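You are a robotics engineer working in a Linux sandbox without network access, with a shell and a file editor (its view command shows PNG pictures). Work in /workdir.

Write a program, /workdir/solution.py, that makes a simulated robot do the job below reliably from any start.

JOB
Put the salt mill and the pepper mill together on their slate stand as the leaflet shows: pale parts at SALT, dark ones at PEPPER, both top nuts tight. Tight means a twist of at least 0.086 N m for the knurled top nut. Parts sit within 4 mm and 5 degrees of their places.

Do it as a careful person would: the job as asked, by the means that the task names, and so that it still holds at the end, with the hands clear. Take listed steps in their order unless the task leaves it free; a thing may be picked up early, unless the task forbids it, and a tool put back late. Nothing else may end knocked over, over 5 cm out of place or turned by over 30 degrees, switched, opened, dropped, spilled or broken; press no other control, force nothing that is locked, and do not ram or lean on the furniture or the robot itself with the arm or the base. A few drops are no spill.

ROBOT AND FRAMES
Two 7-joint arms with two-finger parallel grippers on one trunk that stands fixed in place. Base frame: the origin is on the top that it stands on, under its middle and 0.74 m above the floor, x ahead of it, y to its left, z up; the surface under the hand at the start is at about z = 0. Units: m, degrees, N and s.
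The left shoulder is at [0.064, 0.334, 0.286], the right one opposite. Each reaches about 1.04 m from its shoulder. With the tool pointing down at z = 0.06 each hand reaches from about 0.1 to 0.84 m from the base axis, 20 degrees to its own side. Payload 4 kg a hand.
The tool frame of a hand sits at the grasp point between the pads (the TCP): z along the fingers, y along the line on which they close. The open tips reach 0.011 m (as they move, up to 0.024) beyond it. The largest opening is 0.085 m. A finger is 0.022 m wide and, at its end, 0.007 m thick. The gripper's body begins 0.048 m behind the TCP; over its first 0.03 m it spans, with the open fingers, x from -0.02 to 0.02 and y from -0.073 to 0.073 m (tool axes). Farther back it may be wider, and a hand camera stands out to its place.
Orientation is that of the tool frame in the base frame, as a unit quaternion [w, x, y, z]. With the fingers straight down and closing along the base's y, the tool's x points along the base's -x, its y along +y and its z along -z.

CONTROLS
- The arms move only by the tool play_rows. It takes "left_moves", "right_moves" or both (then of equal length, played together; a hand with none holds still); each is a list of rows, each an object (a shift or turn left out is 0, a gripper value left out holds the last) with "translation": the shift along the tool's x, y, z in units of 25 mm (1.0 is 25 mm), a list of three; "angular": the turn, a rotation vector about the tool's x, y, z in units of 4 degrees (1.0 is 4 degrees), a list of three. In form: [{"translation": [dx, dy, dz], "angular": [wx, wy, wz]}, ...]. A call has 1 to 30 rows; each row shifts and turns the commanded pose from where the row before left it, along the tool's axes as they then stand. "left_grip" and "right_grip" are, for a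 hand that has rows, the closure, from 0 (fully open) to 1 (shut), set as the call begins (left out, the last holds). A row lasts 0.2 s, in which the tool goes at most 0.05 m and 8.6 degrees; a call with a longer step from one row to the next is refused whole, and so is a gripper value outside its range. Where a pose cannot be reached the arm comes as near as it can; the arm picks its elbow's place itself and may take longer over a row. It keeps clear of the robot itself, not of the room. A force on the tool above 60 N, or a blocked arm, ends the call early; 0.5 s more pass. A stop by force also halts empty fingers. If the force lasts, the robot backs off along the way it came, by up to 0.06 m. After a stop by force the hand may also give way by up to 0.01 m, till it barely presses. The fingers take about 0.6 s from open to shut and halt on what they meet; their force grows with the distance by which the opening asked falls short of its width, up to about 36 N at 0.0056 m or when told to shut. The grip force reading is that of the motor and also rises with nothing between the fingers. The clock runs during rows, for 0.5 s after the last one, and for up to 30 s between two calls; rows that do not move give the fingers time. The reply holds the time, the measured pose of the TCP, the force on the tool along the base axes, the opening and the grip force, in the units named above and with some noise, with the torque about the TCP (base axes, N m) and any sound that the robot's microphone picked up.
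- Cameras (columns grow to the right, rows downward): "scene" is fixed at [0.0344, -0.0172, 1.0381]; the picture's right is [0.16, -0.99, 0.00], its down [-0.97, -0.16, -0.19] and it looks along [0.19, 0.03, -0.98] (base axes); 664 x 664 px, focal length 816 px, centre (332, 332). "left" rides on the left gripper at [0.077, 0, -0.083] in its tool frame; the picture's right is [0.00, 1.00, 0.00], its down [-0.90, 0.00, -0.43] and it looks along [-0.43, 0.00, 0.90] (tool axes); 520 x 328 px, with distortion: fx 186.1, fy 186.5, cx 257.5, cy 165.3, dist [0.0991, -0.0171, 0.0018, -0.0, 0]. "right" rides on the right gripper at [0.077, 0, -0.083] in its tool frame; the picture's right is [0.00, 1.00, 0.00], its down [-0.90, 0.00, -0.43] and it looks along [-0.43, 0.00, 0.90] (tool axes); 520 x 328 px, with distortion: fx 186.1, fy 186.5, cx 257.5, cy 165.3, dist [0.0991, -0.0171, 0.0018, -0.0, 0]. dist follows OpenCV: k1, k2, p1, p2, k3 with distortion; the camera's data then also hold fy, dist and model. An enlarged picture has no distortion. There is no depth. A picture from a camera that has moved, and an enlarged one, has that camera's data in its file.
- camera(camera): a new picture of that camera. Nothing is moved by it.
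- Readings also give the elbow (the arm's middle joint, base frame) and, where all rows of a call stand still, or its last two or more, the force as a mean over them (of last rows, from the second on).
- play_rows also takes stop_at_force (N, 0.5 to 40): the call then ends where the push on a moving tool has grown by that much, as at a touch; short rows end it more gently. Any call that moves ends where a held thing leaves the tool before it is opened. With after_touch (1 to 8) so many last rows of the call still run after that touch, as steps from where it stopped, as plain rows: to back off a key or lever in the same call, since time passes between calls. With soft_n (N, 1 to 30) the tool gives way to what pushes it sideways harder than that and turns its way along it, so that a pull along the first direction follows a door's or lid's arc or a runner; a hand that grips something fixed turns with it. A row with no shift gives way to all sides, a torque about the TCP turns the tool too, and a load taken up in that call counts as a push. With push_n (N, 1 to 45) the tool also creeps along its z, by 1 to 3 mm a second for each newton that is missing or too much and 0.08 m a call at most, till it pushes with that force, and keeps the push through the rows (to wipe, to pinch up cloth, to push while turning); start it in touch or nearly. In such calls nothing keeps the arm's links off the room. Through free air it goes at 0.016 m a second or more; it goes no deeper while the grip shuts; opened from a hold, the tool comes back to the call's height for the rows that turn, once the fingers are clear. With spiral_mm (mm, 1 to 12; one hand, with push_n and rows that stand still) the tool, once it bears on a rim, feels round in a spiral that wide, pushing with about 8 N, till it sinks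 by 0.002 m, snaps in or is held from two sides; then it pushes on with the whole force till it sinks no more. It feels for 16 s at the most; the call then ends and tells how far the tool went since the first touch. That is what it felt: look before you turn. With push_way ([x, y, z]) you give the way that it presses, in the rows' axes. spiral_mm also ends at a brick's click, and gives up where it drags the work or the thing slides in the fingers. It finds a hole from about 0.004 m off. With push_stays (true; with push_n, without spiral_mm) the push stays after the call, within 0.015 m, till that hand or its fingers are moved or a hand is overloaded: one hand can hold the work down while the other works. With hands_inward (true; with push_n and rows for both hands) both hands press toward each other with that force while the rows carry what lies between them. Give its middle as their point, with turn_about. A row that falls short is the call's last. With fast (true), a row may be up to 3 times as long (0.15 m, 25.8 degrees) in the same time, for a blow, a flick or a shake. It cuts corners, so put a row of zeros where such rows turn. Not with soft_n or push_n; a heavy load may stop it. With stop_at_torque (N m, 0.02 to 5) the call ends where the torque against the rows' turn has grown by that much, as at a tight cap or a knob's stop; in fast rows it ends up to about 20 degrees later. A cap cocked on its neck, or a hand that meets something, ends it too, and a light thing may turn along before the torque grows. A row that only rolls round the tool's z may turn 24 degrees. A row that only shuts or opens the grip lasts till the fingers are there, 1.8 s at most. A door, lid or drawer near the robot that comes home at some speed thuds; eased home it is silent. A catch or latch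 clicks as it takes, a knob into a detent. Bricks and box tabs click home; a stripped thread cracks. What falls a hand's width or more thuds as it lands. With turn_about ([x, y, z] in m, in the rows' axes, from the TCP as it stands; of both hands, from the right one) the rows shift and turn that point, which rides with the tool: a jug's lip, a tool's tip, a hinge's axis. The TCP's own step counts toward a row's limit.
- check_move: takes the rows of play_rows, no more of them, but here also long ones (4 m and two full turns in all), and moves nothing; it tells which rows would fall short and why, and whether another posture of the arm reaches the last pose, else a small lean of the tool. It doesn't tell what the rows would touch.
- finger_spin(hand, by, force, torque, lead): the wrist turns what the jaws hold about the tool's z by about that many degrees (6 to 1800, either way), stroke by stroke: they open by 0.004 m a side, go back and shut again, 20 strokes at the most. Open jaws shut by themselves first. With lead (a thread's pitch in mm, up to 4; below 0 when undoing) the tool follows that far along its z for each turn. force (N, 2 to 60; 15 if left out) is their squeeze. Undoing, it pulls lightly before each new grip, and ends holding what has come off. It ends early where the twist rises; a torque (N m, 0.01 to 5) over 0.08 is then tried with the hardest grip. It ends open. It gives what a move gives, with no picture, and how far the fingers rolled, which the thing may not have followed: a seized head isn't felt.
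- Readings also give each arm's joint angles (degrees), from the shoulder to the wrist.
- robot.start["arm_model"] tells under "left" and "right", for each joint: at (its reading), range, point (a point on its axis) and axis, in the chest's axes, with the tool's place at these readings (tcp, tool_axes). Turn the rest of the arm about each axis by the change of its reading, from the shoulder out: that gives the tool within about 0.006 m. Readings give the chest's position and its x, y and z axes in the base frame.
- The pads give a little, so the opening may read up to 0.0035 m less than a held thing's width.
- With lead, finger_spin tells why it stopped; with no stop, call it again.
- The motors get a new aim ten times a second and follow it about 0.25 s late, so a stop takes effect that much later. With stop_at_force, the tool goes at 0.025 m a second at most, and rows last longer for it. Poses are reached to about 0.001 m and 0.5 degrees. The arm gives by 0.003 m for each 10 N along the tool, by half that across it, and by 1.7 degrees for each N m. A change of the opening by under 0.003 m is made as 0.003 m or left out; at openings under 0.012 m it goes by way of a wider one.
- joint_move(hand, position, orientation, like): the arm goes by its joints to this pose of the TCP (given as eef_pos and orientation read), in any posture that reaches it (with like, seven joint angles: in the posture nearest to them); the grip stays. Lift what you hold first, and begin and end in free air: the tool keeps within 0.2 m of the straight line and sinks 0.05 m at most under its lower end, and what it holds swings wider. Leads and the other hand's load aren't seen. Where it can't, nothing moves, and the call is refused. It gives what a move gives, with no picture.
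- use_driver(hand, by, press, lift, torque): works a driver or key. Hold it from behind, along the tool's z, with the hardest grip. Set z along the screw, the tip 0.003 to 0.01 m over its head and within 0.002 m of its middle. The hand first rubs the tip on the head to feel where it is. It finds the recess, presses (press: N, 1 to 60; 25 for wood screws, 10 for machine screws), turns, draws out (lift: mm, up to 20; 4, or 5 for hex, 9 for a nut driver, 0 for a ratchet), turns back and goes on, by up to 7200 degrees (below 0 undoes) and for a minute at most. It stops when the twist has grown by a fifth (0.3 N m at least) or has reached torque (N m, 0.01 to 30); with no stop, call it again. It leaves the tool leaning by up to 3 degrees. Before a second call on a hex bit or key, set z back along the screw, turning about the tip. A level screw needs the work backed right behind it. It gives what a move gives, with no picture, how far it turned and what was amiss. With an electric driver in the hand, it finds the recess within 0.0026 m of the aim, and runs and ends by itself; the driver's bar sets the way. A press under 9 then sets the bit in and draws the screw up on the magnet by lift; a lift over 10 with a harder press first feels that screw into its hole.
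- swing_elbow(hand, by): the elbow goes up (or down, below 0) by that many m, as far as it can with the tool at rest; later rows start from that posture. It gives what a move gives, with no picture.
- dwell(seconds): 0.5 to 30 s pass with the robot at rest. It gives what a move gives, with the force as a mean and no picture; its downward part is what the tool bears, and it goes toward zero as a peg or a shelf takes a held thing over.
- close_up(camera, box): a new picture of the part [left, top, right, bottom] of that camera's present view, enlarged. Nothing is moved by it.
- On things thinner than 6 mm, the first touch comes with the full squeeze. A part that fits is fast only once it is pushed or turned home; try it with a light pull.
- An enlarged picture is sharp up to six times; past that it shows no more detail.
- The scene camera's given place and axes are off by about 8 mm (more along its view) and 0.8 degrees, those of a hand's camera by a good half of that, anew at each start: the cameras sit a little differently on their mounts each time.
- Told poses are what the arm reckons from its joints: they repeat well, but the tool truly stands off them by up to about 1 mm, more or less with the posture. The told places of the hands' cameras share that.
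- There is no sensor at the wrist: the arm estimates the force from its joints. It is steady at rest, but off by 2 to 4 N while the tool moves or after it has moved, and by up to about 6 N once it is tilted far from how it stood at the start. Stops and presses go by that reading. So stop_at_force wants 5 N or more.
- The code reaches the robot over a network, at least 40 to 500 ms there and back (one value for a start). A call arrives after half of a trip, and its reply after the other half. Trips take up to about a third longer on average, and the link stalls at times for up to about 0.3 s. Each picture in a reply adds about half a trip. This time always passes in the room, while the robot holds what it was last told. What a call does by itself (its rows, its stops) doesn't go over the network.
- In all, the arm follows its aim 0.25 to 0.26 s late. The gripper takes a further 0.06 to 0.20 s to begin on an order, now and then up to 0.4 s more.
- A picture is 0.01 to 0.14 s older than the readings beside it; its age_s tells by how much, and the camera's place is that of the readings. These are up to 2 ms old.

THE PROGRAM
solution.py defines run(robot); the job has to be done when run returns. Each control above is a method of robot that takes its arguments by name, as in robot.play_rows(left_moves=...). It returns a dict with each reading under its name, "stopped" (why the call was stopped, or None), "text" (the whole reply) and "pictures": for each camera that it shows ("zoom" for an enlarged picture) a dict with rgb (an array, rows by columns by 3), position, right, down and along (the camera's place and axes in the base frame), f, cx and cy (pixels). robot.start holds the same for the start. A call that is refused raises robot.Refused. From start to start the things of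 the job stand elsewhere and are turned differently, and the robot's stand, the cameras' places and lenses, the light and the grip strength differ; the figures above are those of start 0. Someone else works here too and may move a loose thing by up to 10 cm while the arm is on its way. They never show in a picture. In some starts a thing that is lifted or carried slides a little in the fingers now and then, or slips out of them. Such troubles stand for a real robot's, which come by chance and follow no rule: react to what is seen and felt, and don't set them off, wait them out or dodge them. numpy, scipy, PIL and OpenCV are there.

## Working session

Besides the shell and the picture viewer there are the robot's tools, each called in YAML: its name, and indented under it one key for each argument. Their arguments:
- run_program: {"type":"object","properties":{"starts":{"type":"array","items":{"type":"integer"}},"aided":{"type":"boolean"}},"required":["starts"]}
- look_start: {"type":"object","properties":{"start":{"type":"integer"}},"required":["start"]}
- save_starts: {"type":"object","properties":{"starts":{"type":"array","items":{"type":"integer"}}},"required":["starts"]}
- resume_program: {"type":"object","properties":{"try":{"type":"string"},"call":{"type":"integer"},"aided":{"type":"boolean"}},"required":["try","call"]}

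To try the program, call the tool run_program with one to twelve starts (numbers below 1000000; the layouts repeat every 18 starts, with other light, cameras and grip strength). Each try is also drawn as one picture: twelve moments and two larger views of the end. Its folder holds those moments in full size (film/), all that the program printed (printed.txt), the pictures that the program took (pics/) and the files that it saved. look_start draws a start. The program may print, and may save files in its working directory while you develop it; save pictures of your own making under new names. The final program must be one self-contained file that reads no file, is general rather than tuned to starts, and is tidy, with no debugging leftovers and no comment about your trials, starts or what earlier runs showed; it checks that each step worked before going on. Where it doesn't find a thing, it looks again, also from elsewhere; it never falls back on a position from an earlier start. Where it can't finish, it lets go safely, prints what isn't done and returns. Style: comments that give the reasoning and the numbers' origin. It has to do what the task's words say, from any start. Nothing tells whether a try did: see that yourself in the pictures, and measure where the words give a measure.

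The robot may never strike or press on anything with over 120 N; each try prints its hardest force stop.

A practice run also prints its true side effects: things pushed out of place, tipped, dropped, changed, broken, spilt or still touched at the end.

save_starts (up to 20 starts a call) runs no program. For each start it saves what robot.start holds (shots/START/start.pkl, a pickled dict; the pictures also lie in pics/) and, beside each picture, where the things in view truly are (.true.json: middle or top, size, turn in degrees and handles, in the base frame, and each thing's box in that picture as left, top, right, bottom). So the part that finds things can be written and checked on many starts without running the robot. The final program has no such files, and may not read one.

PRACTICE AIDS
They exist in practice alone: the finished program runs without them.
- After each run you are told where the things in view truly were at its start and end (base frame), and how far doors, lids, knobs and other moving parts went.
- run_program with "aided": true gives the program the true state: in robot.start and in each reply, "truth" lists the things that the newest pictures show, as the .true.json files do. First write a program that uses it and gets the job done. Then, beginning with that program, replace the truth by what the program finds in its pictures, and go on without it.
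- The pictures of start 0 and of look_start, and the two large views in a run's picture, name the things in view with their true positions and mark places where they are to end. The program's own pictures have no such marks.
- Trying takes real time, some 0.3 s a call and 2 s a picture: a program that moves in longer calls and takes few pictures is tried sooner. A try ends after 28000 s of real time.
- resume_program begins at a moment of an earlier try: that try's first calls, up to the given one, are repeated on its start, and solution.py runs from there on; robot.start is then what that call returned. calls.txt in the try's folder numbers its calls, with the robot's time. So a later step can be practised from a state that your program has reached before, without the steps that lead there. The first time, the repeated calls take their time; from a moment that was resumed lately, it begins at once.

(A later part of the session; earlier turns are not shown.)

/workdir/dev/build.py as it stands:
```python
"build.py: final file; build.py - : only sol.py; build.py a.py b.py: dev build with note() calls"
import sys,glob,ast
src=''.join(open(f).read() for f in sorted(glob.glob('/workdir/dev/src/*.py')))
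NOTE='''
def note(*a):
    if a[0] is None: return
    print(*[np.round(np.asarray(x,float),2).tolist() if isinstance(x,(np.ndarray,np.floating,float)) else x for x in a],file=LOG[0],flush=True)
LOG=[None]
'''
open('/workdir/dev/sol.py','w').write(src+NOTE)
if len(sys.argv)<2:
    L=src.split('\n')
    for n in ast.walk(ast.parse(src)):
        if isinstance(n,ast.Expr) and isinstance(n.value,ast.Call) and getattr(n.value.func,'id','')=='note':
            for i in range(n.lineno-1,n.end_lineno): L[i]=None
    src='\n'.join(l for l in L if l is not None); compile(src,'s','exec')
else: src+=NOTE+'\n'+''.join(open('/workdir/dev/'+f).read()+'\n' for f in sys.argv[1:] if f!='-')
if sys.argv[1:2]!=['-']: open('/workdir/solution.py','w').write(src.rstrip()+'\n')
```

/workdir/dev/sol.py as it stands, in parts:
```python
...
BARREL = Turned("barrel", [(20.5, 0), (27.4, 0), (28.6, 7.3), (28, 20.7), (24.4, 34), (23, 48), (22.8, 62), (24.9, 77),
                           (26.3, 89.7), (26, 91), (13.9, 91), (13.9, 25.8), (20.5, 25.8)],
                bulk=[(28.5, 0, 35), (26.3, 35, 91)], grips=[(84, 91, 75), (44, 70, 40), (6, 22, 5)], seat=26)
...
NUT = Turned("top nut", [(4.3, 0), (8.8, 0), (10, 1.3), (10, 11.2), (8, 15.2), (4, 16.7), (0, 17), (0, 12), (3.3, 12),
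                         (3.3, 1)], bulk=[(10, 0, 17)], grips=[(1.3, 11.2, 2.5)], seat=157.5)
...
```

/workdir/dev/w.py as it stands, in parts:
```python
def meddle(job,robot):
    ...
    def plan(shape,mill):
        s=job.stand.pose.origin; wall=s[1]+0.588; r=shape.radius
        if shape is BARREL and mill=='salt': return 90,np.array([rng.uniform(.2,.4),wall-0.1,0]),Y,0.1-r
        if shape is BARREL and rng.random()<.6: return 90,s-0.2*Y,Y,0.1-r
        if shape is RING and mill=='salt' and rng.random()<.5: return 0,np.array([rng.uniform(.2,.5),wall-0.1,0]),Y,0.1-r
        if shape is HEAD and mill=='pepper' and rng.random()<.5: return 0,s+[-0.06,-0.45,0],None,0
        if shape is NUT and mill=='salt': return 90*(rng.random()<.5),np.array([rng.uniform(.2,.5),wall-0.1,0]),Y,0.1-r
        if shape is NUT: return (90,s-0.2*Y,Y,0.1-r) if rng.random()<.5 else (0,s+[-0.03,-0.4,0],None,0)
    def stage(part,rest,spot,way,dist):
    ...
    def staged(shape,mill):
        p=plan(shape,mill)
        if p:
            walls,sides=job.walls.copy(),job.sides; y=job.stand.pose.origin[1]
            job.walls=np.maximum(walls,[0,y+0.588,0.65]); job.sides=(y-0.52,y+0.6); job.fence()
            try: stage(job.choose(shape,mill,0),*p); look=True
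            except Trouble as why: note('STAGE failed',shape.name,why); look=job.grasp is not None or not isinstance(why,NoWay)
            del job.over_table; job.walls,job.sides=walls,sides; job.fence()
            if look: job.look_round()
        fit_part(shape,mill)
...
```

```bash
cd /workdir/dev; cat src/85_grasp.py
```

```text
# ---------------------------------------------------------------- taking parts up and putting them down

HOVER = 0.06                # the hand stops this far above a grasp, where its camera sees the part between the fingers
STROKE = 0.05               # how far the fingertips go when they draw a part out of a tight place
SPINS = np.arange(0, 360, 15.0)
# How high a part's underside is held before it goes down: over the shaft's tip, and for those with a narrow hole
# high enough for the camera to see that tip past them.
ABOVE = {SPINDLE: 0.08, RING: TIP + 0.026, BARREL: TIP + 0.026, PLATE: TIP + 0.05, HEAD: TIP + 0.07, NUT: TIP + 0.035}
# Tilts at which a part may be put down on the way to being upright. From those under 80 it settles upright by itself.
RESTS = {SPINDLE: (0, 96), RING: (0, 90), BARREL: (0, 90, 180), PLATE: (0, 70, 90, 180), HEAD: (0, 45, 70, 100, 180),
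         NUT: (0, 90, 180)}
# Ways to grasp, from the surest to those for tight places: whether something may hide the part from the hand's camera,
# how much wider than the part the fingers open, and how far the pads are set off sideways.
MANNERS = [(False, 0.024, 0), (True, 0.024, 0)] + [(True, 0.012, aside) for aside in (0, 0.007, -0.007)]


def hold_for(shape, grip, slant, limits, offset):
    """The part's pose in the tool frame, with the tool at `slant` to its axis; None if the pads cannot hold it so.

    Of the pads, 22 by 37 mm, as much as possible lies on the band `grip`. `limits` are pairs of a direction in the
    part's frame and how far that way from the part's origin the pads may reach.
    """
    frame, middle, band = tool_frame(0, slant), grip[:2].mean(), np.linspace(grip[0], grip[1], 11)[:, None]
    asides = [offset] if offset else np.arange(-9, 9.1, 0.5) / 1000
    aside, deep = combinations(asides, np.arange(-2, 22.1, 0.5) / 1000)
    across, along = aside + (band - middle) * frame[2, 0], deep - (band - middle) * frame[2, 2]
    margin = np.minimum(np.minimum(along, 0.037 - along), 0.011 - np.abs(across))
    quality = np.clip(margin / 0.005, 0, 1).mean(0) - 2 * np.abs(deep - 0.016) - 2 * np.abs(aside)
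    fine = margin.max(0) > 0.003
    for way, room in limits:
        x, _, z = way @ frame
        fine &= middle * way[2] + 0.011 * abs(x) - aside * x + deep * z <= room + 1e-6
    if not fine.any():
        return None
    best = np.argmax(quality + 9 * fine)
    return Pose(middle * UP - frame @ [aside[best], 0, fingertip(shape.width(grip)) - deep[best]], frame).inverse()


def holding(poses, hold):
    """The tool's poses that put the part at these."""
    return [pose.carrying(hold.inverse()) for pose in poses]


class Grasp:
    """How a part is to be taken, and where to: `rest` is None for its seat, else its tilt on the table."""

    def __init__(self, hand, part, grip, slant, hold, spins, rest, play):
        self.hand, self.part, self.slant, self.hold, self.spins, self.rest = hand, part, slant, hold, spins, rest
        self.width = part.shape.width(grip)
        self.opening = min(self.width + play, FULL_OPENING)
        self.hidden = None          # for each spin: whether the part is hidden from the hand's camera

    def tools(self):
        return holding([self.part.pose.spun(spin) for spin in self.spins], self.hold)


class Handler(Surveyor):
    """Picks parts up, and puts them down where and how the next grasp needs them."""

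    def __init__(self, robot):
        super().__init__(robot)
        self.grasp = None           # set while a hand is down at a part or holds it
        self.way_out = 0.0          # the height to which that hand must rise before it may move aside

    def nearer_first(self, point):
        return sorted(HANDS, key=lambda hand: length(self.arms[hand].shoulder - point))

    def lift_for(self, part):
        return max(0.04, ABOVE[part.shape] - part.pose.origin[2]) if self.shaft_of(part) else 0.04

    def hover_for(self, part):
        return max(HOVER, self.lift_for(part))

    def threaded(self, part):
        """Whether it is a nut that has taken its thread; lifting it would pull the whole mill up."""
        on_shaft = part.shape is NUT and self.shaft_of(part) is not None
        return on_shaft and part.pose.origin[2] < NUT.seat + THREAD - 0.0015

    def grasps(self, hand, part, rest, blind, play, offset):
        """The grasps that keep the pads off the table here and off what lies under the part at its next place."""
        shape, pose, tilt = part.shape, part.pose, angle_between(part.pose.axis, UP)
        slants = [0] if shape is NUT and rest is None else range(-150, 151, 5 if tilt > 20 or shape is RING else 10)
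        # A part that has to be turned over is taken near its middle, where its weight twists it least.
        grips = sorted(shape.grips, key=lambda grip: (tilt > 45) * abs(grip[0] + grip[1] - shape.height))
        for slant in sorted(slants, key=lambda slant: (abs(slant) - tilt) ** 2 + (abs(slant) - (rest or 0)) ** 2):
            frames = np.array([pose.spun(spin).frame for spin in SPINS]) @ tool_frame(0, slant)
            fine = (np.abs(frames[:, 2, 1]) < 0.08) & (frames[:, 2, 2] < min(-0.35, frames[:, 2, 2].min() + 0.1))
            if not fine.any() or abs(abs(slant) - (rest or 0)) > (90 if rest is None else 65):
                continue
            for grip in grips:
                depth = pose.origin[2] - shape.lowest(pose) - 0.0025
                limits = [(-pose.spun(spin).frame[2], depth) for spin in SPINS[fine]]
                if rest is None:
                    limits.append((-UP, -grip[2]))
                else:                       # on the table it may be let go 4 mm early
                    resting = shape.resting(rest).spun(180 * (slant > 0))
                    limits.append((-resting.frame[2], resting.origin[2] + 0.002))
                hold = hold_for(shape, grip, slant, limits, offset)
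                if hold:
                    grasp = Grasp(hand, part, grip, slant, hold, SPINS[fine], rest, play)
                    tcps, tools = stacked(grasp.tools())
                    above = tcps + self.hover_for(part) * UP
                    hidden = self.hidden(hand, above, tools, part.middle(), 0.025, 0.003, part)
                    grasp.spins, grasp.hidden = grasp.spins[blind | ~hidden], hidden[blind | ~hidden]
                    if len(grasp.spins):
                        yield grasp

    def spaces(self, grasp, later=False):
        """The room for the hand with the part in it, and for the hand by itself."""
        return (self.space(grasp.hand, grasp.opening, grasp.part, grasp.hold, later),
                self.space(grasp.hand, grasp.opening, grasp.part, None, later))

    def over_seat(self, grasp, mill, spins=SPINS):
        """The tool's poses above the part's seat, and how far it has to go down from them."""
        shape = grasp.part.shape
        drop = ABOVE[shape] - shape.seat
        return holding([self.seat(grasp.hand, shape, mill).raised(drop).spun(spin) for spin in spins], grasp.hold), drop

    def over_table(self, grasp):
        """The same for free places on the table, near where the part is."""
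        part, line = grasp.part, self.stand.pose.origin[1]
        spots = grid((0.15, line - 0.24), (0.45, line + 0.25), 0.02)
        room = np.minimum(gap(TRUNK + self.bounds + self.thing_solids(part), spots[:, None] + 0.01 * UP, 0.0), 0.1)
        costs, poses = length(spots - part.middle()) - 8 * room, []
        for _ in range(3):
            spot = spots[np.argmin(costs)]
            costs = costs + 0.5 * (length(spots - spot) < 0.07)
            spot = spot + self.stands[grasp.hand].origin[2] * UP
            yaws = SPINS[::2]
            if abs(abs(grasp.slant) - grasp.rest) < 25 and 45 < grasp.rest < 135:
                # Left lying, it is easiest to stand up next if its top points to the shoulder.
                yaws = azimuth(self.arms[grasp.hand].shoulder - spot) + np.arange(-60, 61, 30)
            poses += [part.shape.resting(grasp.rest, yaw).spun(180 * (grasp.slant > 0)).moved(spot) for yaw in yaws]
        tools = holding(poses, grasp.hold)
        pads = min(tools[0].place([x, 0, fingertip(grasp.width)])[2] for x in (-0.011, 0.011))
        return [tool.raised(HOVER + max(0, 0.002 - pads)) for tool in tools], HOVER

    def plan(self, part, mill, failed):
        """A grasp that takes the part to its seat; failing that, one that leaves it less tilted or in more room.

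        Grasps like those in `failed` are offered last. Returns None if the fingers cannot get round the part.
        """
        tilt, drop, stays = angle_between(part.pose.axis, UP), self.hover_for(part), self.threaded(part)
        rests = [None] + [rest for rest in RESTS[part.shape] if not stays and rest < tilt + 15]
        hands, failed = self.nearer_first(part.middle()), [(grasp.rest, grasp.hand) for grasp in failed]
        ways = sorted(itertools.product(MANNERS, rests, hands), key=lambda way: failed.count(way[1:]))
        for manner, rest, hand in ways:
            for grasp in self.grasps(hand, part, rest, *manner):
                tcps, frames = stacked(grasp.tools())
                if self.options(hand, self.space(hand, grasp.opening, later=True), tcps + drop * UP, frames, 0.0, drop):
                    goals, down = self.over_seat(grasp, mill) if rest is None else self.over_table(grasp)
                    loaded, empty = self.spaces(grasp, later=True)
                    if stays or self.options(hand, loaded, *stacked(goals), 0.0, down, empty):
                        return grasp
        return None

    def draw_out(self, part):
        """Draws a low part from a tight place toward more room, with the shut fingertips on its top."""
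        shape, middle, lying = part.shape, part.middle(), abs(part.pose.axis[2]) < 0.5
        radius, balls = shape.width([shape.height / 2] * 2) / 2, shape.balls(part.pose)
        aims = np.array([90, 270]) if shape is BARREL else SPINS[::2]
        aims, yaws, leans, backs = combinations(aims, SPINS[::2], [20, 35, 50, 65, -20, -35], [0.4, 0])
        # What lies on its side rolls by about its radius while the fingertips go over it; more if they start `back`.
        ways, rolls = heading(aims + azimuth(part.pose.axis)), lying & (aims % 180 > 0)
        moves = ways * np.where(rolls, (0.8 + backs) * radius, STROKE)[:, None]
        frames = tool_frame(yaws + azimuth(part.pose.axis), leans)
        edges = frames[:, :, 0] * 0.011 * np.sign(leans)[:, None] + frames[:, :, 2] * fingertip(0)
        tcps = middle + (radius if lying else shape.height / 2) * UP - radius * backs[:, None] * ways - edges
        low = not (self.shaft_of(part) or shape is SPINDLE or shape is BARREL and not lying)
        for hand in self.nearer_first(middle) if low else ():
            self.park(OTHER[hand])
            space, below = self.space(hand, 0.0), self.space(hand, 0.0, part)
            rooms = np.array([gap(below.solids + self.fixed, balls[:, :3] + share * moves[:, None], balls[:, 3])
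                              for share in (0, 0.33, 0.67, 1)])
            fine = rooms.min(0) > min(rooms[0, 0], 0) - 0.002
            for share in (0.33, 0.67, 1):
                fine &= below.hand_room(tcps + share * STROKE * ways, frames, close=True) > 0.004
            # The mills and the trunk are what keeps the fingers off a part, so further from the stand is better too.
            gain = rooms[-1] + length((middle + moves - self.stand.pose.origin)[:, :2]) / 4
            costs = -20000 * gain + np.abs(leans) - 40 * backs
            options = self.options(hand, space, tcps[fine] + HOVER * UP, frames[fine], costs[fine], HOVER, below)
            if options:
                self.spread(hand, 0.0)
                index = np.flatnonzero(fine)[self.travel(options, space).index]
                self.things.remove(part)
                self.stroke(hand, Pose(tcps[index], frames[index]), ways[index])
                part.pose = part.pose.moved(moves[index])
                return
        raise NoWay(f"the {shape.name} cannot be reached")

    def stroke(self, hand, tool, way):
        """Feels for the touch that is due at the pose `tool`, and goes along `way` a millimetre deeper: about 10 N."""
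        if not self.line(hand, tool.raised(0.008), 0.008, stop_at_force=8):
            self.line(hand, tool.raised(-0.008), 0.0015, stop_at_force=6)
        start = self.pose(hand).raised(-0.001)
        self.glide(hand, polyline([self.aim[hand], start, start.moved(STROKE * way)], 0.003), stop_at_force=25)
        note("  drawn", hand, way, tool.frame[:, 2], (start.origin - tool.origin) * 1e3, self.force(hand), self.now["stopped"])
        self.line(hand, self.aim[hand].raised(HOVER), 0.008)

    def shots(self, hand, shape, pose):
        """Views of a part from where the hand is. The long spindle gets a second one of its foot."""
        views = [self.look(hand, pose.at(shape.height / 2), shape.extent + 0.014)]
        return views + ([self.look(hand, pose.at(0.02), 0.03)] if shape is SPINDLE else [])

    def check_neighbours(self, hand, part):
        """Before the hand goes down among them: the tall things round about must still be where they were."""
        tool = self.pose(hand)
        gripper = Solid(tool.place([0, 0, -0.04]), (0.014, 0.08, 0.06), tool.frame)
        views = [self.look(hand, part.middle(), 0.3).behind([gripper])]
        for other in self.loose():
            if other is not part and other.shape.height > 0.03 and length(other.middle() - part.middle()) < 0.2:
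                if not self.still_there(views, other, 0.25):       # far off in one wide view, little shows
                    raise Trouble(f"a {other.shape.name} nearby has been moved")

    def locate(self, hand, part):
        """Where exactly the part under the hand lies now."""
        shape, pose = part.shape, part.pose
        views = self.screened(self.shots(hand, shape, pose), part)
        # One view tells no heights; a part that stands on the table has the table's.
        if pose.axis[2] > 0.999 and abs(pose.origin[2]) < 0.004:
            pose = pose.raised(self.stands[hand].origin[2] - pose.origin[2])
        freedoms = on_table(0.008) + ([] if abs(pose.axis[2]) > 0.95 else twists(8 * UP))
        pose, match, _ = fit(views, shape, pose, freedoms, shape.height / 2)
        note("pick", shape.name, hand, (pose.origin - part.pose.origin) * 1e3, match, _)
        if match < MATCH - 0.05:
            raise Trouble(f"the {shape.name} is no longer where it was")
        return pose

    def close_on(self, grasp):
        """Goes over the part, looks at it again, goes down and shuts the fingers."""
        hand, part, shape, drop = grasp.hand, grasp.part, grasp.part.shape, self.hover_for(grasp.part)
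        note("grasp", shape.name, hand, grasp.slant, grasp.rest, grasp.hidden.any(), grasp.hold.local(np.zeros(3))[2] * 1e3)
        self.park(OTHER[hand])
        self.spread(hand, grasp.opening)
        space, (tcps, frames) = self.space(hand), stacked(grasp.tools())
        options = self.options(hand, space, tcps + drop * UP, frames, 100.0 * grasp.hidden, drop)
        index = self.travel(options, space).index
        if not grasp.hidden[index]:
            part.pose = self.locate(hand, part)
        self.check_neighbours(hand, part)
        tool = grasp.tools()[index]
        self.line(hand, tool.raised(drop))
        self.grasp, self.way_out = grasp, tool.origin[2] + drop
        self.line(hand, tool, 0.008, stop_at_force=12, rest=1)
        if length(self.pose(hand).origin - tool.origin) > 0.003:
            raise Trouble(f"the fingers met something on the way down to the {shape.name}")
        self.grip(hand, 0)
        # The fingers bring the part to their middle.
        grasp.hold = self.pose(hand).seeing(part.pose.spun(grasp.spins[index]))
        grasp.hold.origin[1] -= grasp.hold.at(grasp.hold.local(np.zeros(3))[2])[1]
        note("  grip", self.opening(hand) * 1e3, grasp.width * 1e3, (self.pose(hand).origin - tool.origin) * 1e3)
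        self.check_grip(grasp)

    def check_grip(self, grasp):
        # The pads give by up to 3.5 mm.
        if not max(grasp.width - 0.005, 0.003) < self.opening(grasp.hand) < grasp.width + 0.004:
            raise Trouble(f"the {grasp.part.shape.name} is not in the fingers")

    def pick(self, grasp):
        self.close_on(grasp)
        lift = self.lift_for(grasp.part)
        self.way_out = self.aim[grasp.hand].origin[2] + lift
        self.insist(self.line(grasp.hand, self.aim[grasp.hand].raised(lift), 0.008))
        self.check_grip(grasp)

    def bring(self, grasp, goals, drop=0.0):
        """Carries the part to one of the tool's poses; returns the number of that one."""
        self.way_out, (loaded, empty) = 0.0, self.spaces(grasp)
        index = self.carry(grasp.hand, loaded, goals, drop, empty)
        grasp.part.pose = self.pose(grasp.hand).carrying(grasp.hold)
        self.way_out = self.aim[grasp.hand].origin[2]
        self.check_grip(grasp)
        return index

    def set_down(self, grasp):
        goals, drop = self.over_table(grasp)
        goal = goals[self.bring(grasp, goals, drop)]
        self.line(grasp.hand, goal.raised(0.012 - drop), 0.008, stop_at_force=8) \
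            or self.line(grasp.hand, goal.raised(-drop), 0.002, stop_at_force=6, rest=1)
        self.release(grasp)

    def release(self, grasp):
        """Opens the fingers and rises. The part is then no longer among the things until it has been seen again."""
        grasp.part.pose = self.pose(grasp.hand).carrying(grasp.hold)
        self.grip(grasp.hand, grasp.opening)
        self.rise(grasp.hand)
        self.things.remove(grasp.part)
        self.grasp = None

    def rise(self, hand):
        aim = self.aim[hand]
        if self.way_out > aim.origin[2] + 0.002:
            return self.line(hand, aim.raised(self.way_out - aim.origin[2]), 0.012)
        return None

    def let_go(self):
        """After trouble: whatever the hand still holds goes gently onto the table, and the hand goes up."""
        grasp = self.grasp
        if grasp is None:
            return
        hand = grasp.hand
        if grasp.width / 2 < self.opening(hand) < grasp.opening - 0.006:
            with contextlib.suppress(Trouble):
                self.rise(hand)
                for grasp.rest in (0, 90):
                    with contextlib.suppress(NoWay):
                        return self.set_down(grasp)
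            if self.opening(hand) > grasp.width / 2:
                # No free place can be reached: straight down, until the part or the fingers touch.
                self.way_out = max(self.way_out, self.aim[hand].origin[2])
                self.line(hand, self.aim[hand].raised(-self.aim[hand].origin[2]), 0.003, stop_at_force=6)
        self.release(grasp)
```

```bash
cd /workdir/dev; cat src/70_mover.py; head -40 src/10_geom.py
```

```text
# ---------------------------------------------------------------- moving among the things, and looking at them

class Thing:
    def __init__(self, shape, pose, shade=0.0):
        self.shape, self.pose, self.shade = shape, pose, shade
        self.mill = None                # for a part: the mill in which it is seated

    def middle(self):
        return self.pose.at(self.shape.height / 2)

    def solids(self):
        return self.shape.solids(self.pose)


class Option:
    """A posture of one arm with the tool's pose in it, the number of that pose among those offered, and a cost."""

    def __init__(self, hand, q, pose, index, cost):
        self.hand, self.q, self.pose, self.index, self.cost = hand, q, pose, index, cost


class Mover(Body):
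    """Takes the hands from place to place, clear of all that is known."""

    def __init__(self, robot):
        super().__init__(robot)
        self.things, self.bounds = [], []
        self.errors = {hand: np.zeros(6) for hand in HANDS}
        self.mounts = {hand: self.pose(hand).seeing(told_pose(robot.start["pictures"][hand])) for hand in HANDS}
        self.parked, self.berths = set(), {}        # the hands that are parked; where each arm was when last parked
        self.trails = {hand: [] for hand in HANDS}  # the ways that each arm has gone since then

    def thing_solids(self, but=None):
        return [solid for thing in self.things if thing is not but for solid in thing.solids()]

    def space(self, hand, opening=None, held=None, hold=None, later=False):
        """The room for one hand; `held` is a thing in it at the pose `hold`. `later` counts the other arm as parked."""
        other = self.berths[OTHER[hand]] if later else self.solids(OTHER[hand])
        return Space(self.arms[hand], TRUNK + self.bounds + self.thing_solids(held) + other,
                     self.opening(hand) if opening is None else opening, held.shape.balls(hold) if hold else ())

    def options(self, hand, space, tcps, frames, costs=0.0, drop=0.0, below=None):
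        """Ways to hold the tool at the poses and to go `drop` straight down from them (in the space `below`).

        Costs count like degrees of joint travel. The cheapest way comes first.
        """
        arm, below = self.arms[hand], below or space
        tcps, costs = np.broadcast_to(tcps, (len(frames), 3)), np.broadcast_to(costs, len(frames))
        room = space.way_room(tcps, frames, drop, below)
        fine = np.flatnonzero(room)
        if not len(fine):
            return []
        q, index = arm.inverse(tcps[fine], frames[fine], np.arange(-75, 76, 15))
        index, keep = fine[index], (arm.slack(q) > MARGIN) & arm.usual(q)
        q, index = q[keep], index[keep]
        slack, links = arm.slack(q), space.link_room(q)
        keep = links > 0.01
        if drop:
            way = [tcps[index] - depth * UP for depth in np.linspace(0, drop, int(drop / 0.03) + 2)[1:]]
            postures, free = below.follow(q, way, [frames[index]] * len(way))
            keep, slack = keep & free, np.minimum(slack, arm.slack(postures[-1]))
        change = np.abs(q - self.joints(hand))
        cost = (costs[index] + change.max(1) / 2 + change.sum(1) / 6 + 3 * np.maximum(0, 30 - slack)
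                + 6000 * np.maximum(0, 0.015 - room[index]) + 1500 * np.maximum(0, 0.04 - links))
        return [Option(hand, q[k], Pose(tcps[index[k]], frames[index[k]]), index[k], cost[k])
                for k in np.argsort(cost) if keep[k]]

    def travel(self, options, space, ceiling=0.75):
        """Goes to the first of the options to which there is a way, and returns it."""
        # A straight way to a posture that is nearly as good beats a winding way to the best one.
        near = [(option, 0) for option in options[:12] if option.cost < options[0].cost + 25]
        far = [(option, 600) for option in options[:3] + options[3::max(1, len(options) // 3)]]
        for option, attempts in near + far:
            hand, start = option.hand, self.joints(option.hand)
            path = space.route(start, option.q, ceiling, attempts)
            if path is None:
                continue
            self.parked.discard(hand)
            # In short hops the robot's own way between two postures is the one that was checked here.
            hops = [q for a, b in zip([start] + path, path)
                    for q in np.linspace(a, b, int(np.abs(b - a).max() // 45) + 2)[1:]]
            self.trails[hand].append([start] + hops)
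            if all(self.step(hand, q, option.pose if q is hops[-1] else None) for q in hops):
                return option
        raise NoWay("there is no free way")

    def step(self, hand, q, goal):
        """One short hop. Returns whether the arm has come to about the posture that was meant."""
        arm, start = self.arms[hand], self.joints(hand)
        tcps, frames, points, _ = arm.forward(np.linspace(start, q, int(np.abs(q - start).max() / 2) + 2))
        poses = list(map(Pose, tcps[1:-1], frames[1:-1])) + [goal or Pose(tcps[-1], frames[-1])]
        try:
            stop = self.hop(hand, q, poses[-1])
        except Trouble:                 # refused: rows along the same way
            note("REFUSED", start, q, __import__("sys").exc_info()[1])
            stop = self.glide(hand, polyline([self.aim[hand]] + poses, 0.03))
        self.insist(stop)
        off = length(arm.forward(self.joints(hand))[2][0, 3] - points[-1, 3])
        note("POSTURE" if off > 0.05 or np.abs(self.joints(hand) - q).max() > 25 else None, start, q, self.joints(hand), off)
        return off < 0.08 and np.abs(self.joints(hand) - q).max() < 45

    def carry(self, hand, space, goals, drop=0.0, below=None):
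        """Takes a load to one of the tool poses, from which it can go `drop` down. Returns the number of that pose.

        It goes the direct way and no higher than it must, as one carries anything that could fall.
        """
        start, (tcps, frames), below = self.aim[hand], stacked(goals), below or space
        room = space.way_room(tcps, frames, drop, below)
        costs = np.degrees(length(turn_between(start.frame, frames))) + 6000 * np.maximum(0, 0.015 - room)
        for index in [index for index in np.argsort(costs) if room[index]][:14]:
            way = self.low_way(space, start, goals[index])
            if way is None:
                continue
            onward = way + steps(goals[index], goals[index].raised(-drop), 0.03)
            postures, free = space.follow(self.joints(hand)[None], *stacked(onward))
            if free[0] and space.arm.slack(postures[len(way) - 1:, 0]).min() > 15:
                self.insist(self.glide(hand, way, rest=1))
                return index
        ceiling = max(start.origin[2], tcps[:, 2].max()) + 0.15
        return self.travel(self.options(hand, space, tcps, frames, 0.0, drop, below), space, ceiling).index

    @staticmethod
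    def low_way(space, start, goal):
        line = [start] + steps(start, goal, 0.02)
        (tcps, frames), lowest = stacked(line), min(start.origin[2], goal.origin[2])
        wanted = min(0.02, space.hand_room(tcps[[0, -1]], frames[[0, -1]]).min() - 0.001)
        tcps[1:-1, 2], tight = lowest, np.ones(len(line), bool)
        while True:
            tight[tight] = space.hand_room(tcps[tight], frames[tight]) < wanted
            if not tight.any():
                break
            tcps[tight, 2] += 0.015
            if tcps[:, 2].max() > 0.4:
                return None
        # The hand is up one step before an obstacle, and climbs by 3 cm a step.
        apart = np.abs(np.arange(len(line)) - np.arange(len(line))[:, None])
        heights = (tcps[:, 2] - 0.03 * np.maximum(apart - 1, 0)).max(1)
        corners = [start] + [pose.raised(height - pose.origin[2]) for pose, height in zip(line, heights)] + [goal]
        way = polyline(corners, 0.022)
        return way if space.hand_room(*stacked(way)).min() > min(wanted, 0.008) - 0.002 else None

    def park(self, hand):
        """High in front of its own shoulder, out of the other hand's way."""
        side, space = np.sign(self.arms[hand].shoulder[1]), self.space(hand)
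        places = np.repeat([[0.38, side * y, 0.4] for y in (0.4, 0.34, 0.28)], 12, 0)
        frames = tool_frame(np.tile(np.arange(0, 360, 30.0), 3))
        while hand not in self.parked:
            trail = list(self.trails[hand])
            try:
                self.travel(self.options(hand, space, places, frames, np.repeat([0, 60, 120], 12)), space)
            except NoWay:
                if not trail:
                    raise
                self.trails[hand] = trail[:-1]
                self.retrace(hand, space, trail[-1])
            else:
                self.parked.add(hand)
                self.berths[hand], self.trails[hand] = self.solids(hand), []

    def retrace(self, hand, space, hops):
        """Out of a corner by the way that led into it, if that is still free."""
        way = [self.joints(hand)] + hops[::-1]
        note("RETRACE", hand, len(hops))
        if space.room(np.linspace(way[:-1], way[1:], 20).reshape(-1, 7)).min() > 0.002:
            all(self.step(hand, q, None) for q in way[1:])

    def spread(self, hand, opening):
        """Sets the opening of the empty fingers, in a place where there is room for that."""
        if self.space(hand, opening).room(self.joints(hand)[None])[0] < 0.005:
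            self.park(hand)
        self.grip(hand, opening)

    def hidden(self, hand, tcps, frames, target, size, room, but=None):
        """At which tool poses a thing comes within `room` of the line of sight, `size` or more before the target."""
        ways = unit(tcps + frames @ self.mounts[hand].origin - target)
        rays = target + np.arange(size, 0.16, 0.008)[:, None] * ways[:, None]
        return gap(TRUNK + column(self.arms[hand]) + self.thing_solids(but), rays, room) < 0

    def face(self, hand, target, distances, yaws, leans, costs=0.0, aside=0.0):
        """Brings the hand's camera to look at the target; the arguments list the poses to choose from."""
        distances, yaws, leans = (a.ravel() for a in np.broadcast_arrays(distances, yaws, leans))
        frames, mount, space = tool_frame(yaws, leans), self.mounts[hand], self.space(hand)
        # The target lies 8 degrees above the picture's middle, away from the fingers, and at the slope `aside`.
        sight = mount.frame @ unit([aside, -0.14, 1])
        tcps = target - distances[:, None] * (frames @ sight) - frames @ mount.origin
        hidden = self.hidden(hand, tcps, frames, target, 0.045, 0.012)
        return self.travel(self.options(hand, space, tcps, frames, np.ravel(costs) + 150 * hidden), space)

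    def look(self, hand, target, radius):
        """An enlarged view, from where the hand is, of what lies within `radius` of the target."""
        lens, mount = self.robot.start["pictures"][hand], self.mounts[hand]
        size = np.array(lens["rgb"].shape[1::-1])
        seen = mounted(self.pose(hand).carrying(mount), self.errors[hand]).local(target)
        slope = seen[:2] / max(seen[2], 0.02)
        square, (k1, k2) = min(slope @ slope, 3.0), lens["dist"][:2]
        middle = np.array([lens["cx"], lens["cy"]]) + lens["f"] * slope * (1 + k1 * square + k2 * square ** 2)
        half = size / 2 * np.clip(2 * lens["f"] * radius * (1 + square / 2) / max(seen[2], 0.02) / size[1], 1 / 6, 1)
        middle = np.clip(middle, half, size - half)
        try:
            picture = self.robot.close_up(camera=hand, box=[*(middle - half), *(middle + half)])["pictures"]["zoom"]
        except self.robot.Refused as why:
            raise Trouble(f"close_up was refused: {why}")
        # The camera's place is reckoned from the TCP's, so that what is seen and what is commanded err alike.
        frame = told_pose(picture).frame
        told = Pose(self.pose(hand).origin + frame @ mount.frame.T @ mount.origin, frame)
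        return View(picture, told, self.errors[hand], target).behind(TRUNK + self.solids("left") + self.solids("right"))


"""Puts the salt mill and the pepper mill together on their slate stand, in the leaflet's order.

The hand cameras are calibrated on the stand, and each thing is found by fitting its known contour to the edges in
their pictures. A part is looked at before it is taken, again in the fingers above its seat, and from three sides once
it is seated. After any trouble, what is held is put down, the table is looked over anew, and the step is tried again.
"""
import contextlib
import copy
import functools
import itertools

import cv2
import numpy as np
from scipy.optimize import least_squares
from scipy.spatial.distance import cdist
from scipy.spatial.transform import Rotation

# Lengths are in metres. Angles are in degrees, except inside rotation vectors.
UP = np.array([0.0, 0.0, 1.0])
HANDS = ("left", "right")
OTHER = {"left": "right", "right": "left"}


class Trouble(Exception):
    """A step did not work; the caller looks again and retries, or gives up."""


class NoWay(Trouble):
    """A move was not begun, since no free way was found."""


def unit(v):
    v = np.asarray(v, float)
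    return v / np.maximum(np.linalg.norm(v, axis=-1, keepdims=True), 1e-12)


def length(v):
    return np.linalg.norm(v, axis=-1)
```

```bash
cd /workdir/dev; python3 - <<'E'
s=open('w.py').read()
s=s.replace("del job.over_table; job.walls","job.__dict__.pop('over_table',None); job.walls")
s=s.replace("if shape is BARREL and rng.random()<.6: return 90,s-0.2*Y,Y,0.1-r\n        ","")
s=s.replace("if shape is NUT and mill=='salt': return 90*(rng.random()<.5),","if shape is NUT and mill=='salt': return 0,")
s=s.replace("if shape is NUT: return (90,s-0.2*Y,Y,0.1-r) if rng.random()<.5 else (0,s+[-0.03,-0.4,0],None,0)","if shape is NUT and rng.random()<.5: return 0,s+[-0.03,-0.4,0],None,0")
open('w.py','w').write(s)
E
sed -n 1,14p w.py; cat /tmp/x.py; cat f3.py; python3 build.py w.py k.py; awk 'length>120' src/*.py | grep -v 'note(' 
```

```text
def meddle(job,robot):
    "practice only: lay parts down gently in far or tight places, then let the normal program find and fit them"
    rng=np.random.default_rng(int(abs(robot.start['left_eef_pos'][0]*1e4+robot.start['right_eef_pos'][1]*1e6)))
    fit_part=job.fit_part; Y=np.array([0,1.,0]); X=np.array([1.,0,0])
    def plan(shape,mill):
        s=job.stand.pose.origin; wall=s[1]+0.588; r=shape.radius
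        if shape is BARREL and mill=='salt': return 90,np.array([rng.uniform(.2,.4),wall-0.1,0]),Y,0.1-r
        if shape is RING and mill=='salt' and rng.random()<.5: return 0,np.array([rng.uniform(.2,.5),wall-0.1,0]),Y,0.1-r
        if shape is HEAD and mill=='pepper' and rng.random()<.5: return 0,s+[-0.06,-0.45,0],None,0
        if shape is NUT and mill=='salt': return 0,np.array([rng.uniform(.2,.5),wall-0.1,0]),Y,0.1-r
        if shape is NUT and rng.random()<.5: return 0,s+[-0.03,-0.4,0],None,0
    def stage(part,rest,spot,way,dist):
        def over_table(g):
            yaws=SPINS[::2] if rest==0 else azimuth(way)+np.array([90,270])
import sys; sys.path.insert(0,'/workdir/dev')
from f3 import *
import sol
exec(open('/workdir/dev/w.py').read())
def note(*a):
    if a[0] and (a[0].startswith(('STAGE','push','  drawn','TROUBLE','RETR'))): print(*a)
sol.note=note
for n in map(int,sys.argv[1:]):
    r=F(n); j=r.job=J(r); j.log=[]; meddle(j,r); lr=j.look_round; rel=j.release; last=[]
    def release(g): last[:]=[g.part]; rel(g)
    j.release=release
    def look_round():
        if j.stand is None: return lr()
        p=last[0]; j.last=p; c=p.middle(); s=j.stand.pose.origin
        if len(j.parts(p.shape))<2:
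            if c[1]-s[1]>.4: p.pose=p.pose.moved([0,0.1-p.shape.radius,0])
            elif abs(c[1]-s[1]+.2)<.01: p.pose=p.pose.moved([0,0.1-p.shape.radius,0])
            j.inspect(p.shape,p.pose)
    j.look_round=look_round
    try: j.assemble()
    except Trouble as w: print('STOP',w)
    print(n,' '.join(j.log),j.undone())
"whole job on the kinematic stand-in, vision mocked"
import sys,time,os
os.environ['OMP_NUM_THREADS']='1'
import sol
from fake import *
SH={'spindle':SPINDLE,'ring':RING,'barrel':BARREL,'plate':PLATE,'head':HEAD,'nut':NUT}
sol.fit=lambda views,shape,pose,*a,**k:(pose,0.8,1.0)
sol.foot_scores=lambda v,p:np.eye(90)[17]
VERB=os.environ.get('V')
if not VERB: sol.note=lambda *a:None
class F(Fake):
    def __init__(s,n): super().__init__(n); s.now['stopped']=None; s.spins=0
    def play_rows(s,**k):
        r=super().play_rows(**k)
        for h in HANDS:
            if k.get(h+'_grip')==1 and s.job.grasp: s.now[h+'_opening']=s.job.grasp.width-0.001
        return {**s.now,'stopped':None}
    def finger_spin(s,hand,**k):
        s.spins+=1
        return {**s.now,'stopped':'twist' if s.spins%4 in(3,0) else None,'fingers rolled':2 if s.spins%4==0 else 900}
class J(Assembler):
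    def look(s,hand,target,radius):
        class V:
            def behind(v,_): return v
        return V()
    def load(s):
        T={(t['name'],tuple(t['centre'])):t for t in s.robot.start['truth']}
        for t in T.values():
            c=np.array(t['centre']); n=t['name']; R=turn([0,0,np.radians(t['yaw']+90)])
            if n=='leaflet':
                if s.leaflet is None or abs(c[1])<abs(s.leaflet.pose.origin[1]): s.leaflet=Thing(LEAFLET,Pose(c*[1,1,0]-0.048*R[:,0],R))
            elif 'slate' in n: s.stand=Thing(STAND,Pose(c*[1,1,0],R))
            elif 'block' in n: s.block=Thing(BLOCK,Pose(c*[1,1,0],R))
        s.things=[s.stand,s.block]; s.sockets=dict(zip(MILLS,SOCKETS)); s.stands={h:s.stand.pose for h in HANDS}
        for t in T.values():
            c=np.array(t['centre']); n=t['name']
            if n.split()[-1] not in SH: continue
            sh=SH[n.split()[-1]]; a=UP
            if t['tilt']>5: a=turn(np.radians(t['tilt'])*heading(np.array(t.get('az',20)+90.)))@UP
            p=Pose(c-a*sh.height/2 if t['tilt']>5 else c*[1,1,0],frame_about(a))
            s.shade=0.5 if 'salt' in n else -0.3
            s.add_part([],sh,p,0.07); s.things[-1].shade=s.shade; s.things[-1].name=n
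    def look_round(s):
        if s.stand: raise Trouble("no")
        super().look_round()
    def survey(s):
        for h in HANDS: s.park(h)
        if s.stand is None:
            s.fence(True); s.overview(); s.load()
        s.fence()
    def inspect(s,shape,pose):
        g=Thing(shape,pose); s.things.append(g); v=s.views_of(pose.at(shape.height/2),0.03); s.things.remove(g)
        if len(v)<3: print('  only',len(v),'views',shape.name)
        if shape is not SPINDLE or 1: 
            if angle_between(pose.axis,UP)<80: pose=Pose(pose.origin if pose.origin[2]>0.02 and pose.axis[2]>.99 else pose.at(shape.height/2)*[1,1,0])
        s.add_part([],shape,pose,0.006); s.fence(); s.things[-1].shade=s.last.shade; return True
    def plan(s,part,mill,f):
        s.last=part; g=super().plan(part,mill,f)
        if g is None: s.log.append('xx:draw'); return g
        s.log.append(f"{part.shape.name[:2]}:{g.hand[0]}{g.slant}"+('' if g.rest is None else f'>{g.rest}')+'B'*bool(g.hidden.any())+'T'*bool(g.opening-g.width<0.013)); return g
def go(n,mod=None):
    r=F(n); j=r.job=J(r); j.log=[]; t=time.time()
    try: j.assemble()
    except Trouble as w: print('STOP',w)
    j.finish(); print(n,r.calls,round(r.now['clock']),round(time.time()-t),' '.join(j.log),j.undone(),flush=True)
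if __name__=='__main__':
    for n in map(int,sys.argv[1:]): go(n)
```

run_program:
  starts: [1,2,5,8]

```text
start 1: the program ran to its end; ended at 2430 s after 843 calls; force stops 0; side effects: none; picture: runs/029_start1/film.png
truly, at the start (base frame, m): mill spindle middle [0.48, 0.162, 0.069], turned 157.0 degrees; salt grinding ring middle [0.093, -0.034, 0.007], turned 49.0 degrees; salt mill barrel middle [0.37, 0.295, 0.046], turned -96.0 degrees; drive plate middle [0.416, 0.121, 0.006], turned -145.0 degrees; salt mill head middle [0.459, -0.214, 0.02], turned 160.0 degrees; mill spindle middle [0.203, 0.267, 0.069], turned 178.0 degrees; pepper grinding ring middle [0.107, 0.044, 0.007], turned 44.0 degrees; pepper mill barrel middle [0.271, -0.206, 0.046], turned 155.0 degrees; drive plate middle [0.094, -0.17, 0.006], turned -79.0 degrees; pepper mill head middle [0.311, 0.192, 0.02], turned 79.0 degrees; knurled top nut middle [0.119, 0.119, 0.009], turned -137.0 degrees; knurled top nut middle [0.384, -0.084, 0.009], turned 176.0 degrees; spindle block middle [0.373, 0.01, 0.009], turned -90.0 degrees; slate mill stand middle [0.248, 0.01, 0.018], turned -90.0 degrees; leaflet middle [0.626, -0.041, 0.133], turned -90.0 degrees
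truly, at the end (base frame, m): mill spindle middle [0.256, -0.045, 0.098], turned 177.0 degrees; salt mill barrel middle [0.257, 0.066, 0.072], turned -50.0 degrees; drive plate middle [0.256, 0.065, 0.12], turned -155.0 degrees; salt mill head middle [0.256, 0.066, 0.138], turned -169.0 degrees; pepper mill barrel middle [0.255, -0.046, 0.072], turned 152.0 degrees; pepper mill head middle [0.256, -0.046, 0.138], turned 75.0 degrees; knurled top nut middle [0.256, -0.045, 0.166], turned -82.0 degrees; knurled top nut middle [0.256, 0.065, 0.166], turned 134.0 degrees; star face plate middle [0.348, -0.448, 0.01], turned -54.0 degrees
salt mill, grinding ring: the grinding ring is not in the fingers; looking again
undone [] clock 2430.1 cpu 256.31246914 rss 434

start 2: the program ran to its end; ended at 2397 s after 920 calls; force stops 0; side effects: none; picture: runs/029_start2/film.png
truly, at the start (base frame, m): mill spindle middle [0.329, -0.228, 0.069], turned 8.0 degrees; salt grinding ring middle [0.045, -0.212, 0.007], turned 99.0 degrees; salt mill barrel middle [0.252, 0.095, 0.046], turned 106.0 degrees; drive plate middle [0.154, 0.001, 0.006], turned 54.0 degrees; salt mill head middle [0.244, -0.334, 0.02], turned 71.0 degrees; mill spindle middle [0.449, -0.111, 0.069], turned 166.0 degrees; pepper grinding ring middle [0.194, 0.221, 0.007], turned -117.0 degrees; pepper mill barrel middle [0.443, -0.246, 0.046], turned -15.0 degrees; drive plate middle [0.146, -0.163, 0.006], turned -119.0 degrees; pepper mill head middle [0.383, 0.201, 0.02], turned 64.0 degrees; knurled top nut middle [0.393, 0.113, 0.009], turned 54.0 degrees; knurled top nut middle [0.221, -0.238, 0.009], turned 68.0 degrees; leaflet middle [0.608, -0.099, 0.133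], turned -86.0 degrees; spindle block middle [0.373, -0.09, 0.009], turned -90.0 degrees; slate mill stand middle [0.248, -0.09, 0.018], turned -90.0 degrees
truly, at the end (base frame, m): salt mill barrel middle [0.256, -0.035, 0.072], turned -51.0 degrees; salt mill head middle [0.255, -0.035, 0.138], turned 155.0 degrees; mill spindle middle [0.256, -0.035, 0.098], turned 177.0 degrees; pepper mill barrel middle [0.255, -0.146, 0.072], turned 12.0 degrees; pepper mill head middle [0.256, -0.146, 0.138], turned 61.0 degrees; knurled top nut middle [0.256, -0.035, 0.166], turned -123.0 degrees; knurled top nut middle [0.256, -0.145, 0.166], turned 38.0 degrees; star face plate middle [0.348, -0.548, 0.01], turned -54.0 degrees
undone [] clock 2396.8 cpu 238.15899379 rss 452

start 5: the program ran to its end; ended at 2159 s after 926 calls; force stops 0; side effects: none; picture: runs/029_start5/film.png
truly, at the start (base frame, m): mill spindle middle [0.237, 0.104, 0.069], turned -66.0 degrees; salt grinding ring middle [0.293, -0.156, 0.007], turned -72.0 degrees; salt mill barrel middle [0.386, -0.172, 0.046], turned -136.0 degrees; drive plate middle [0.107, -0.009, 0.006], turned -119.0 degrees; salt mill head middle [0.185, -0.197, 0.02], turned -10.0 degrees; mill spindle middle [0.398, 0.11, 0.069], turned -92.0 degrees; pepper grinding ring middle [0.129, 0.201, 0.007], turned -103.0 degrees; pepper mill barrel middle [0.061, -0.195, 0.046], turned 117.0 degrees; drive plate middle [0.076, -0.091, 0.006], turned 32.0 degrees; pepper mill head middle [0.217, 0.205, 0.02], turned 37.0 degrees; knurled top nut middle [0.406, 0.015, 0.009], turned -134.0 degrees; knurled top nut middle [0.275, -0.239, 0.009], turned 13.0 degrees; leaflet middle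 [0.569, -0.065, 0.133], turned -89.0 degrees; spindle block middle [0.323, -0.04, 0.009], turned -90.0 degrees; slate mill stand middle [0.198, -0.04, 0.018], turned -90.0 degrees
truly, at the end (base frame, m): mill spindle middle [0.206, -0.095, 0.098], turned -92.0 degrees; salt mill barrel middle [0.206, 0.015, 0.072], turned 160.0 degrees; salt mill head middle [0.207, 0.015, 0.138], turned -30.0 degrees; mill spindle middle [0.206, 0.015, 0.098], turned -94.0 degrees; pepper mill barrel middle [0.206, -0.095, 0.072], turned 130.0 degrees; pepper mill head middle [0.206, -0.094, 0.138], turned 33.0 degrees; knurled top nut middle [0.206, 0.015, 0.166], turned 167.0 degrees; knurled top nut middle [0.206, -0.095, 0.166], turned -31.0 degrees; star face plate middle [0.298, -0.498, 0.01], turned -54.0 degrees
salt mill, grinding ring: no grinding ring was found; looking again
pepper mill, top nut: stopped in row 9 (left hand): the held thing left the tool; the commanded pose is now the measured one; looking again
undone [] clock 2158.7 cpu 251.81695146 rss 437

start 8: the program ran to its end; ended at 2629 s after 1022 calls; force stops 0; side effects: none; picture: runs/029_start8/film.png
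truly, at the start (base frame, m): mill spindle middle [0.443, -0.223, 0.069], turned -119.0 degrees; salt grinding ring middle [0.253, -0.138, 0.007], turned 88.0 degrees; salt mill barrel middle [0.46, -0.084, 0.046], turned 117.0 degrees; drive plate middle [0.25, 0.248, 0.006], turned -7.0 degrees; salt mill head middle [0.305, -0.228, 0.02], turned -92.0 degrees; mill spindle middle [0.119, 0.161, 0.069], turned -1.0 degrees; pepper grinding ring middle [0.087, -0.049, 0.007], turned -145.0 degrees; pepper mill barrel middle [0.108, 0.038, 0.046], turned -77.0 degrees; drive plate middle [0.322, -0.154, 0.006], turned -77.0 degrees; pepper mill head middle [0.457, 0.276, 0.02], turned -52.0 degrees; knurled top nut middle [0.334, 0.142, 0.009], turned -169.0 degrees; knurled top nut middle [0.142, -0.099, 0.009], turned 147.0 degrees; leaflet middle [0.612, 0.001, 0.133], turned -90.0 degrees; spindle block middle [0.373, 0.01, 0.009], turned -90.0 degrees; slate mill stand middle [0.248, 0.01, 0.018], turned -90.0 degrees
truly, at the end (base frame, m): mill spindle middle [0.256, -0.045, 0.098], turned 87.0 degrees; salt grinding ring middle [0.255, 0.065, 0.046], turned 4.0 degrees; salt mill barrel middle [0.254, 0.065, 0.072], turned -100.0 degrees; drive plate middle [0.256, 0.065, 0.12], turned -10.0 degrees; salt mill head middle [0.255, 0.065, 0.138], turned -95.0 degrees; pepper mill barrel middle [0.257, -0.045, 0.072], turned -84.0 degrees; drive plate middle [0.256, -0.045, 0.12], turned -83.0 degrees; pepper mill head middle [0.256, -0.045, 0.138], turned -59.0 degrees; knurled top nut middle [0.256, -0.045, 0.166], turned 56.0 degrees; knurled top nut middle [0.256, 0.065, 0.166], turned 113.0 degrees; star face plate middle [0.348, -0.448, 0.01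], turned -54.0 degrees
pepper mill, spindle: the spindle lies askew in the fingers; looking again
pepper mill, top nut: no top nut was found; looking again
undone [] clock 2628.9 cpu 300.644382689 rss 433
```

```bash
cd /workdir/runs; for s in 1 2 5 8; do echo == $s; grep -E "STAGE|pushed|drawn|TROUBLE|RETRACE|REFUSED|POSTURE|survey failed|before|likely" 029_start$s/notes.txt | cut -c1-210; done
```

```text
== 1
TROUBLE 489.3 the grinding ring is not in the fingers
likely grinding ring [73.86, -100.1, 7.43] 0.66 0.91
pushed 78.85 71.4
STAGED barrel 90 [382.6, 498.16, 0.0] [0.0, 1.0, 0.0] 858.1
likely barrel [-81.46, 291.55, 47.83] 48.36 0.53
likely barrel [383.59, 562.85, 26.07] 92.23 0.85
  before 0.2 2
  drawn left [-0.13, -0.99, 0.0] [-0.3, 0.71, -0.64] [0.25, 0.51, -1.14] [-0.9, -0.4, -3.8] None
  drawn left [-0.1, -1.0, 0.0] [-0.24, 0.52, -0.82] [-0.19, 0.75, -1.66] [-0.7, 0.6, -2.8] None
STAGE failed top nut there is no free way
STAGE failed top nut no top nut was found
likely top nut [304.29, -479.75, 9.29] 37.93 0.96
  before 0.83 3
likely top nut [312.79, -528.83, 15.55] 49.25 0.9
  before 0.91 3
likely top nut [336.51, -456.16, 14.26] 46.02 0.82
  before 0.87 3
likely top nut [400.45, -502.07, 15.4] 57.89 0.81
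  before 0.88 4
likely top nut [400.54, -410.5, 17.38] 55.2 0.79
  before 0.79 2
likely top nut [259.33, -455.96, 13.58] 36.79 0.74
  before 0.75 4
likely top nut [312.41, -382.5, 11.42] 37.66 0.7
  before 0.82 3
likely top nut [241.42, 499.19, 13.08] 25.51 0.69
  before 0.11 3
== 2
REFUSED [-50.3, 1.2, -59.2, 139.2, -30.2, 41.7, 26.0] [-101.45, -19.58, -83.05, 139.11, -37.23, 45.99, 52.75] joint_move was refused: it found no way there; nothing moved
POSTURE [-50.3, 1.2, -59.2, 139.2, -30.2, 41.7, 26.0] [-101.45, -19.58, -83.05, 139.11, -37.23, 45.99, 52.75] [-56.3, 3.6, -59.9, 139.2, -2.8, 33.4, 6.3] 0.17
pushed 14.77 81.5
STAGED grinding ring 0 [245.87, 398.65, 0.0] [0.0, 1.0, 0.0] 512.1
likely grinding ring [256.19, -143.33, 39.41] 7.88 0.58
likely grinding ring [245.7, 401.64, 6.48] 0.89 0.93
  before 0.19 3
pushed 63.97 71.4
STAGED barrel 90 [270.08, 398.65, 0.0] [0.0, 1.0, 0.0] 877.8
likely barrel [275.18, 448.48, 25.15] 91.81 0.85
  before 0.2 3
  drawn left [-0.17, -0.98, 0.0] [-0.2, 0.54, -0.82] [0.9, -0.01, -0.51] [0.0, 0.8, 4.1] None
pushed 15.17 90.0
STAGED top nut 0 [254.3, 398.65, 0.0] [0.0, 1.0, 0.0] 1547.0
likely top nut [220.0, -167.79, 36.16] 114.12 0.7
likely top nut [214.23, -20.93, 36.45] 117.24 0.58
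likely top nut [213.81, -123.39, 33.67] 83.42 0.57
likely top nut [304.47, -578.38, 10.95] 34.78 0.95
  before 0.86 2
likely top nut [315.7, -634.25, 11.39] 43.14 0.92
  before 0.83 2
likely top nut [260.2, -560.07, 11.46] 140.04 0.88
  before 0.72 3
likely top nut [400.98, -510.81, 18.39] 40.03 0.85
  before 0.91 4
likely top nut [316.0, -483.56, 15.53] 52.72 0.83
  before 0.82 3
likely top nut [255.0, 404.4, 7.01] 13.39 0.76
  before 0.17 3
== 5
STAGE failed grinding ring there is no free way
TROUBLE 435.4 no grinding ring was found
likely grinding ring [31.18, -380.74, 18.5] 90.45 0.86
likely grinding ring [238.54, 447.28, 7.16] 0.47 0.89
  before 0.01 4
pushed 73.3 71.4
STAGED barrel 90 [281.34, 447.92, 0.0] [0.0, 1.0, 0.0] 790.2
likely barrel [284.9, 506.59, 26.49] 92.52 0.89
  before 0.15 3
  drawn left [-0.08, -1.0, 0.0] [-0.75, 0.51, -0.42] [0.35, -0.37, -0.38] [1.3, 1.6, -2.3] None
  drawn left [-0.06, -1.0, 0.0] [-0.26, 0.51, -0.82] [0.65, 0.41, -1.4] [0.7, 2.4, -1.2] None
STAGE failed top nut stopped in row 10 (left hand): the held thing left the tool; the commanded pose is now the measured one
likely top nut [375.43, 146.02, 6.85] 6.53 0.68
TROUBLE 1773.7 stopped in row 9 (left hand): the held thing left the tool; the commanded pose is now the measured one
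likely top nut [254.89, -191.75, 7.37] 19.1 0.87
== 8
TROUBLE 413.1 the spindle lies askew in the fingers
likely spindle [167.08, 184.52, 71.05] 0.47 0.83
pushed 88.28 81.5
STAGED grinding ring 0 [299.34, 497.54, 0.0] [0.0, 1.0, 0.0] 734.3
likely grinding ring [25.54, -284.14, 19.03] 67.23 0.6
likely grinding ring [298.56, 573.53, 8.1] 0.21 0.94
  before 0.48 3
pushed 78.28 71.4
STAGED barrel 90 [394.81, 497.54, 0.0] [0.0, 1.0, 0.0] 1122.2
likely barrel [397.68, 568.2, 27.13] 91.23 0.83
  before 0.16 3
  drawn left [-0.07, -1.0, 0.0] [-0.25, 0.52, -0.82] [0.52, 0.41, -1.61] [-1.1, 3.6, -1.1] None
  drawn left [-0.05, -1.0, 0.0] [-0.16, 0.3, -0.94] [0.63, 0.63, -1.5] [-0.7, 3.1, 0.4] None
STAGE failed top nut there is no free way
TROUBLE 2081.4 no top nut was found
likely top nut [211.53, 43.39, 31.28] 68.54 0.77
likely top nut [209.84, -25.19, 36.12] 43.13 0.7
likely top nut [370.37, -27.16, 23.3] 104.58 0.61
likely top nut [213.31, 498.13, 5.65] 94.65 0.84
  before [] 3
```

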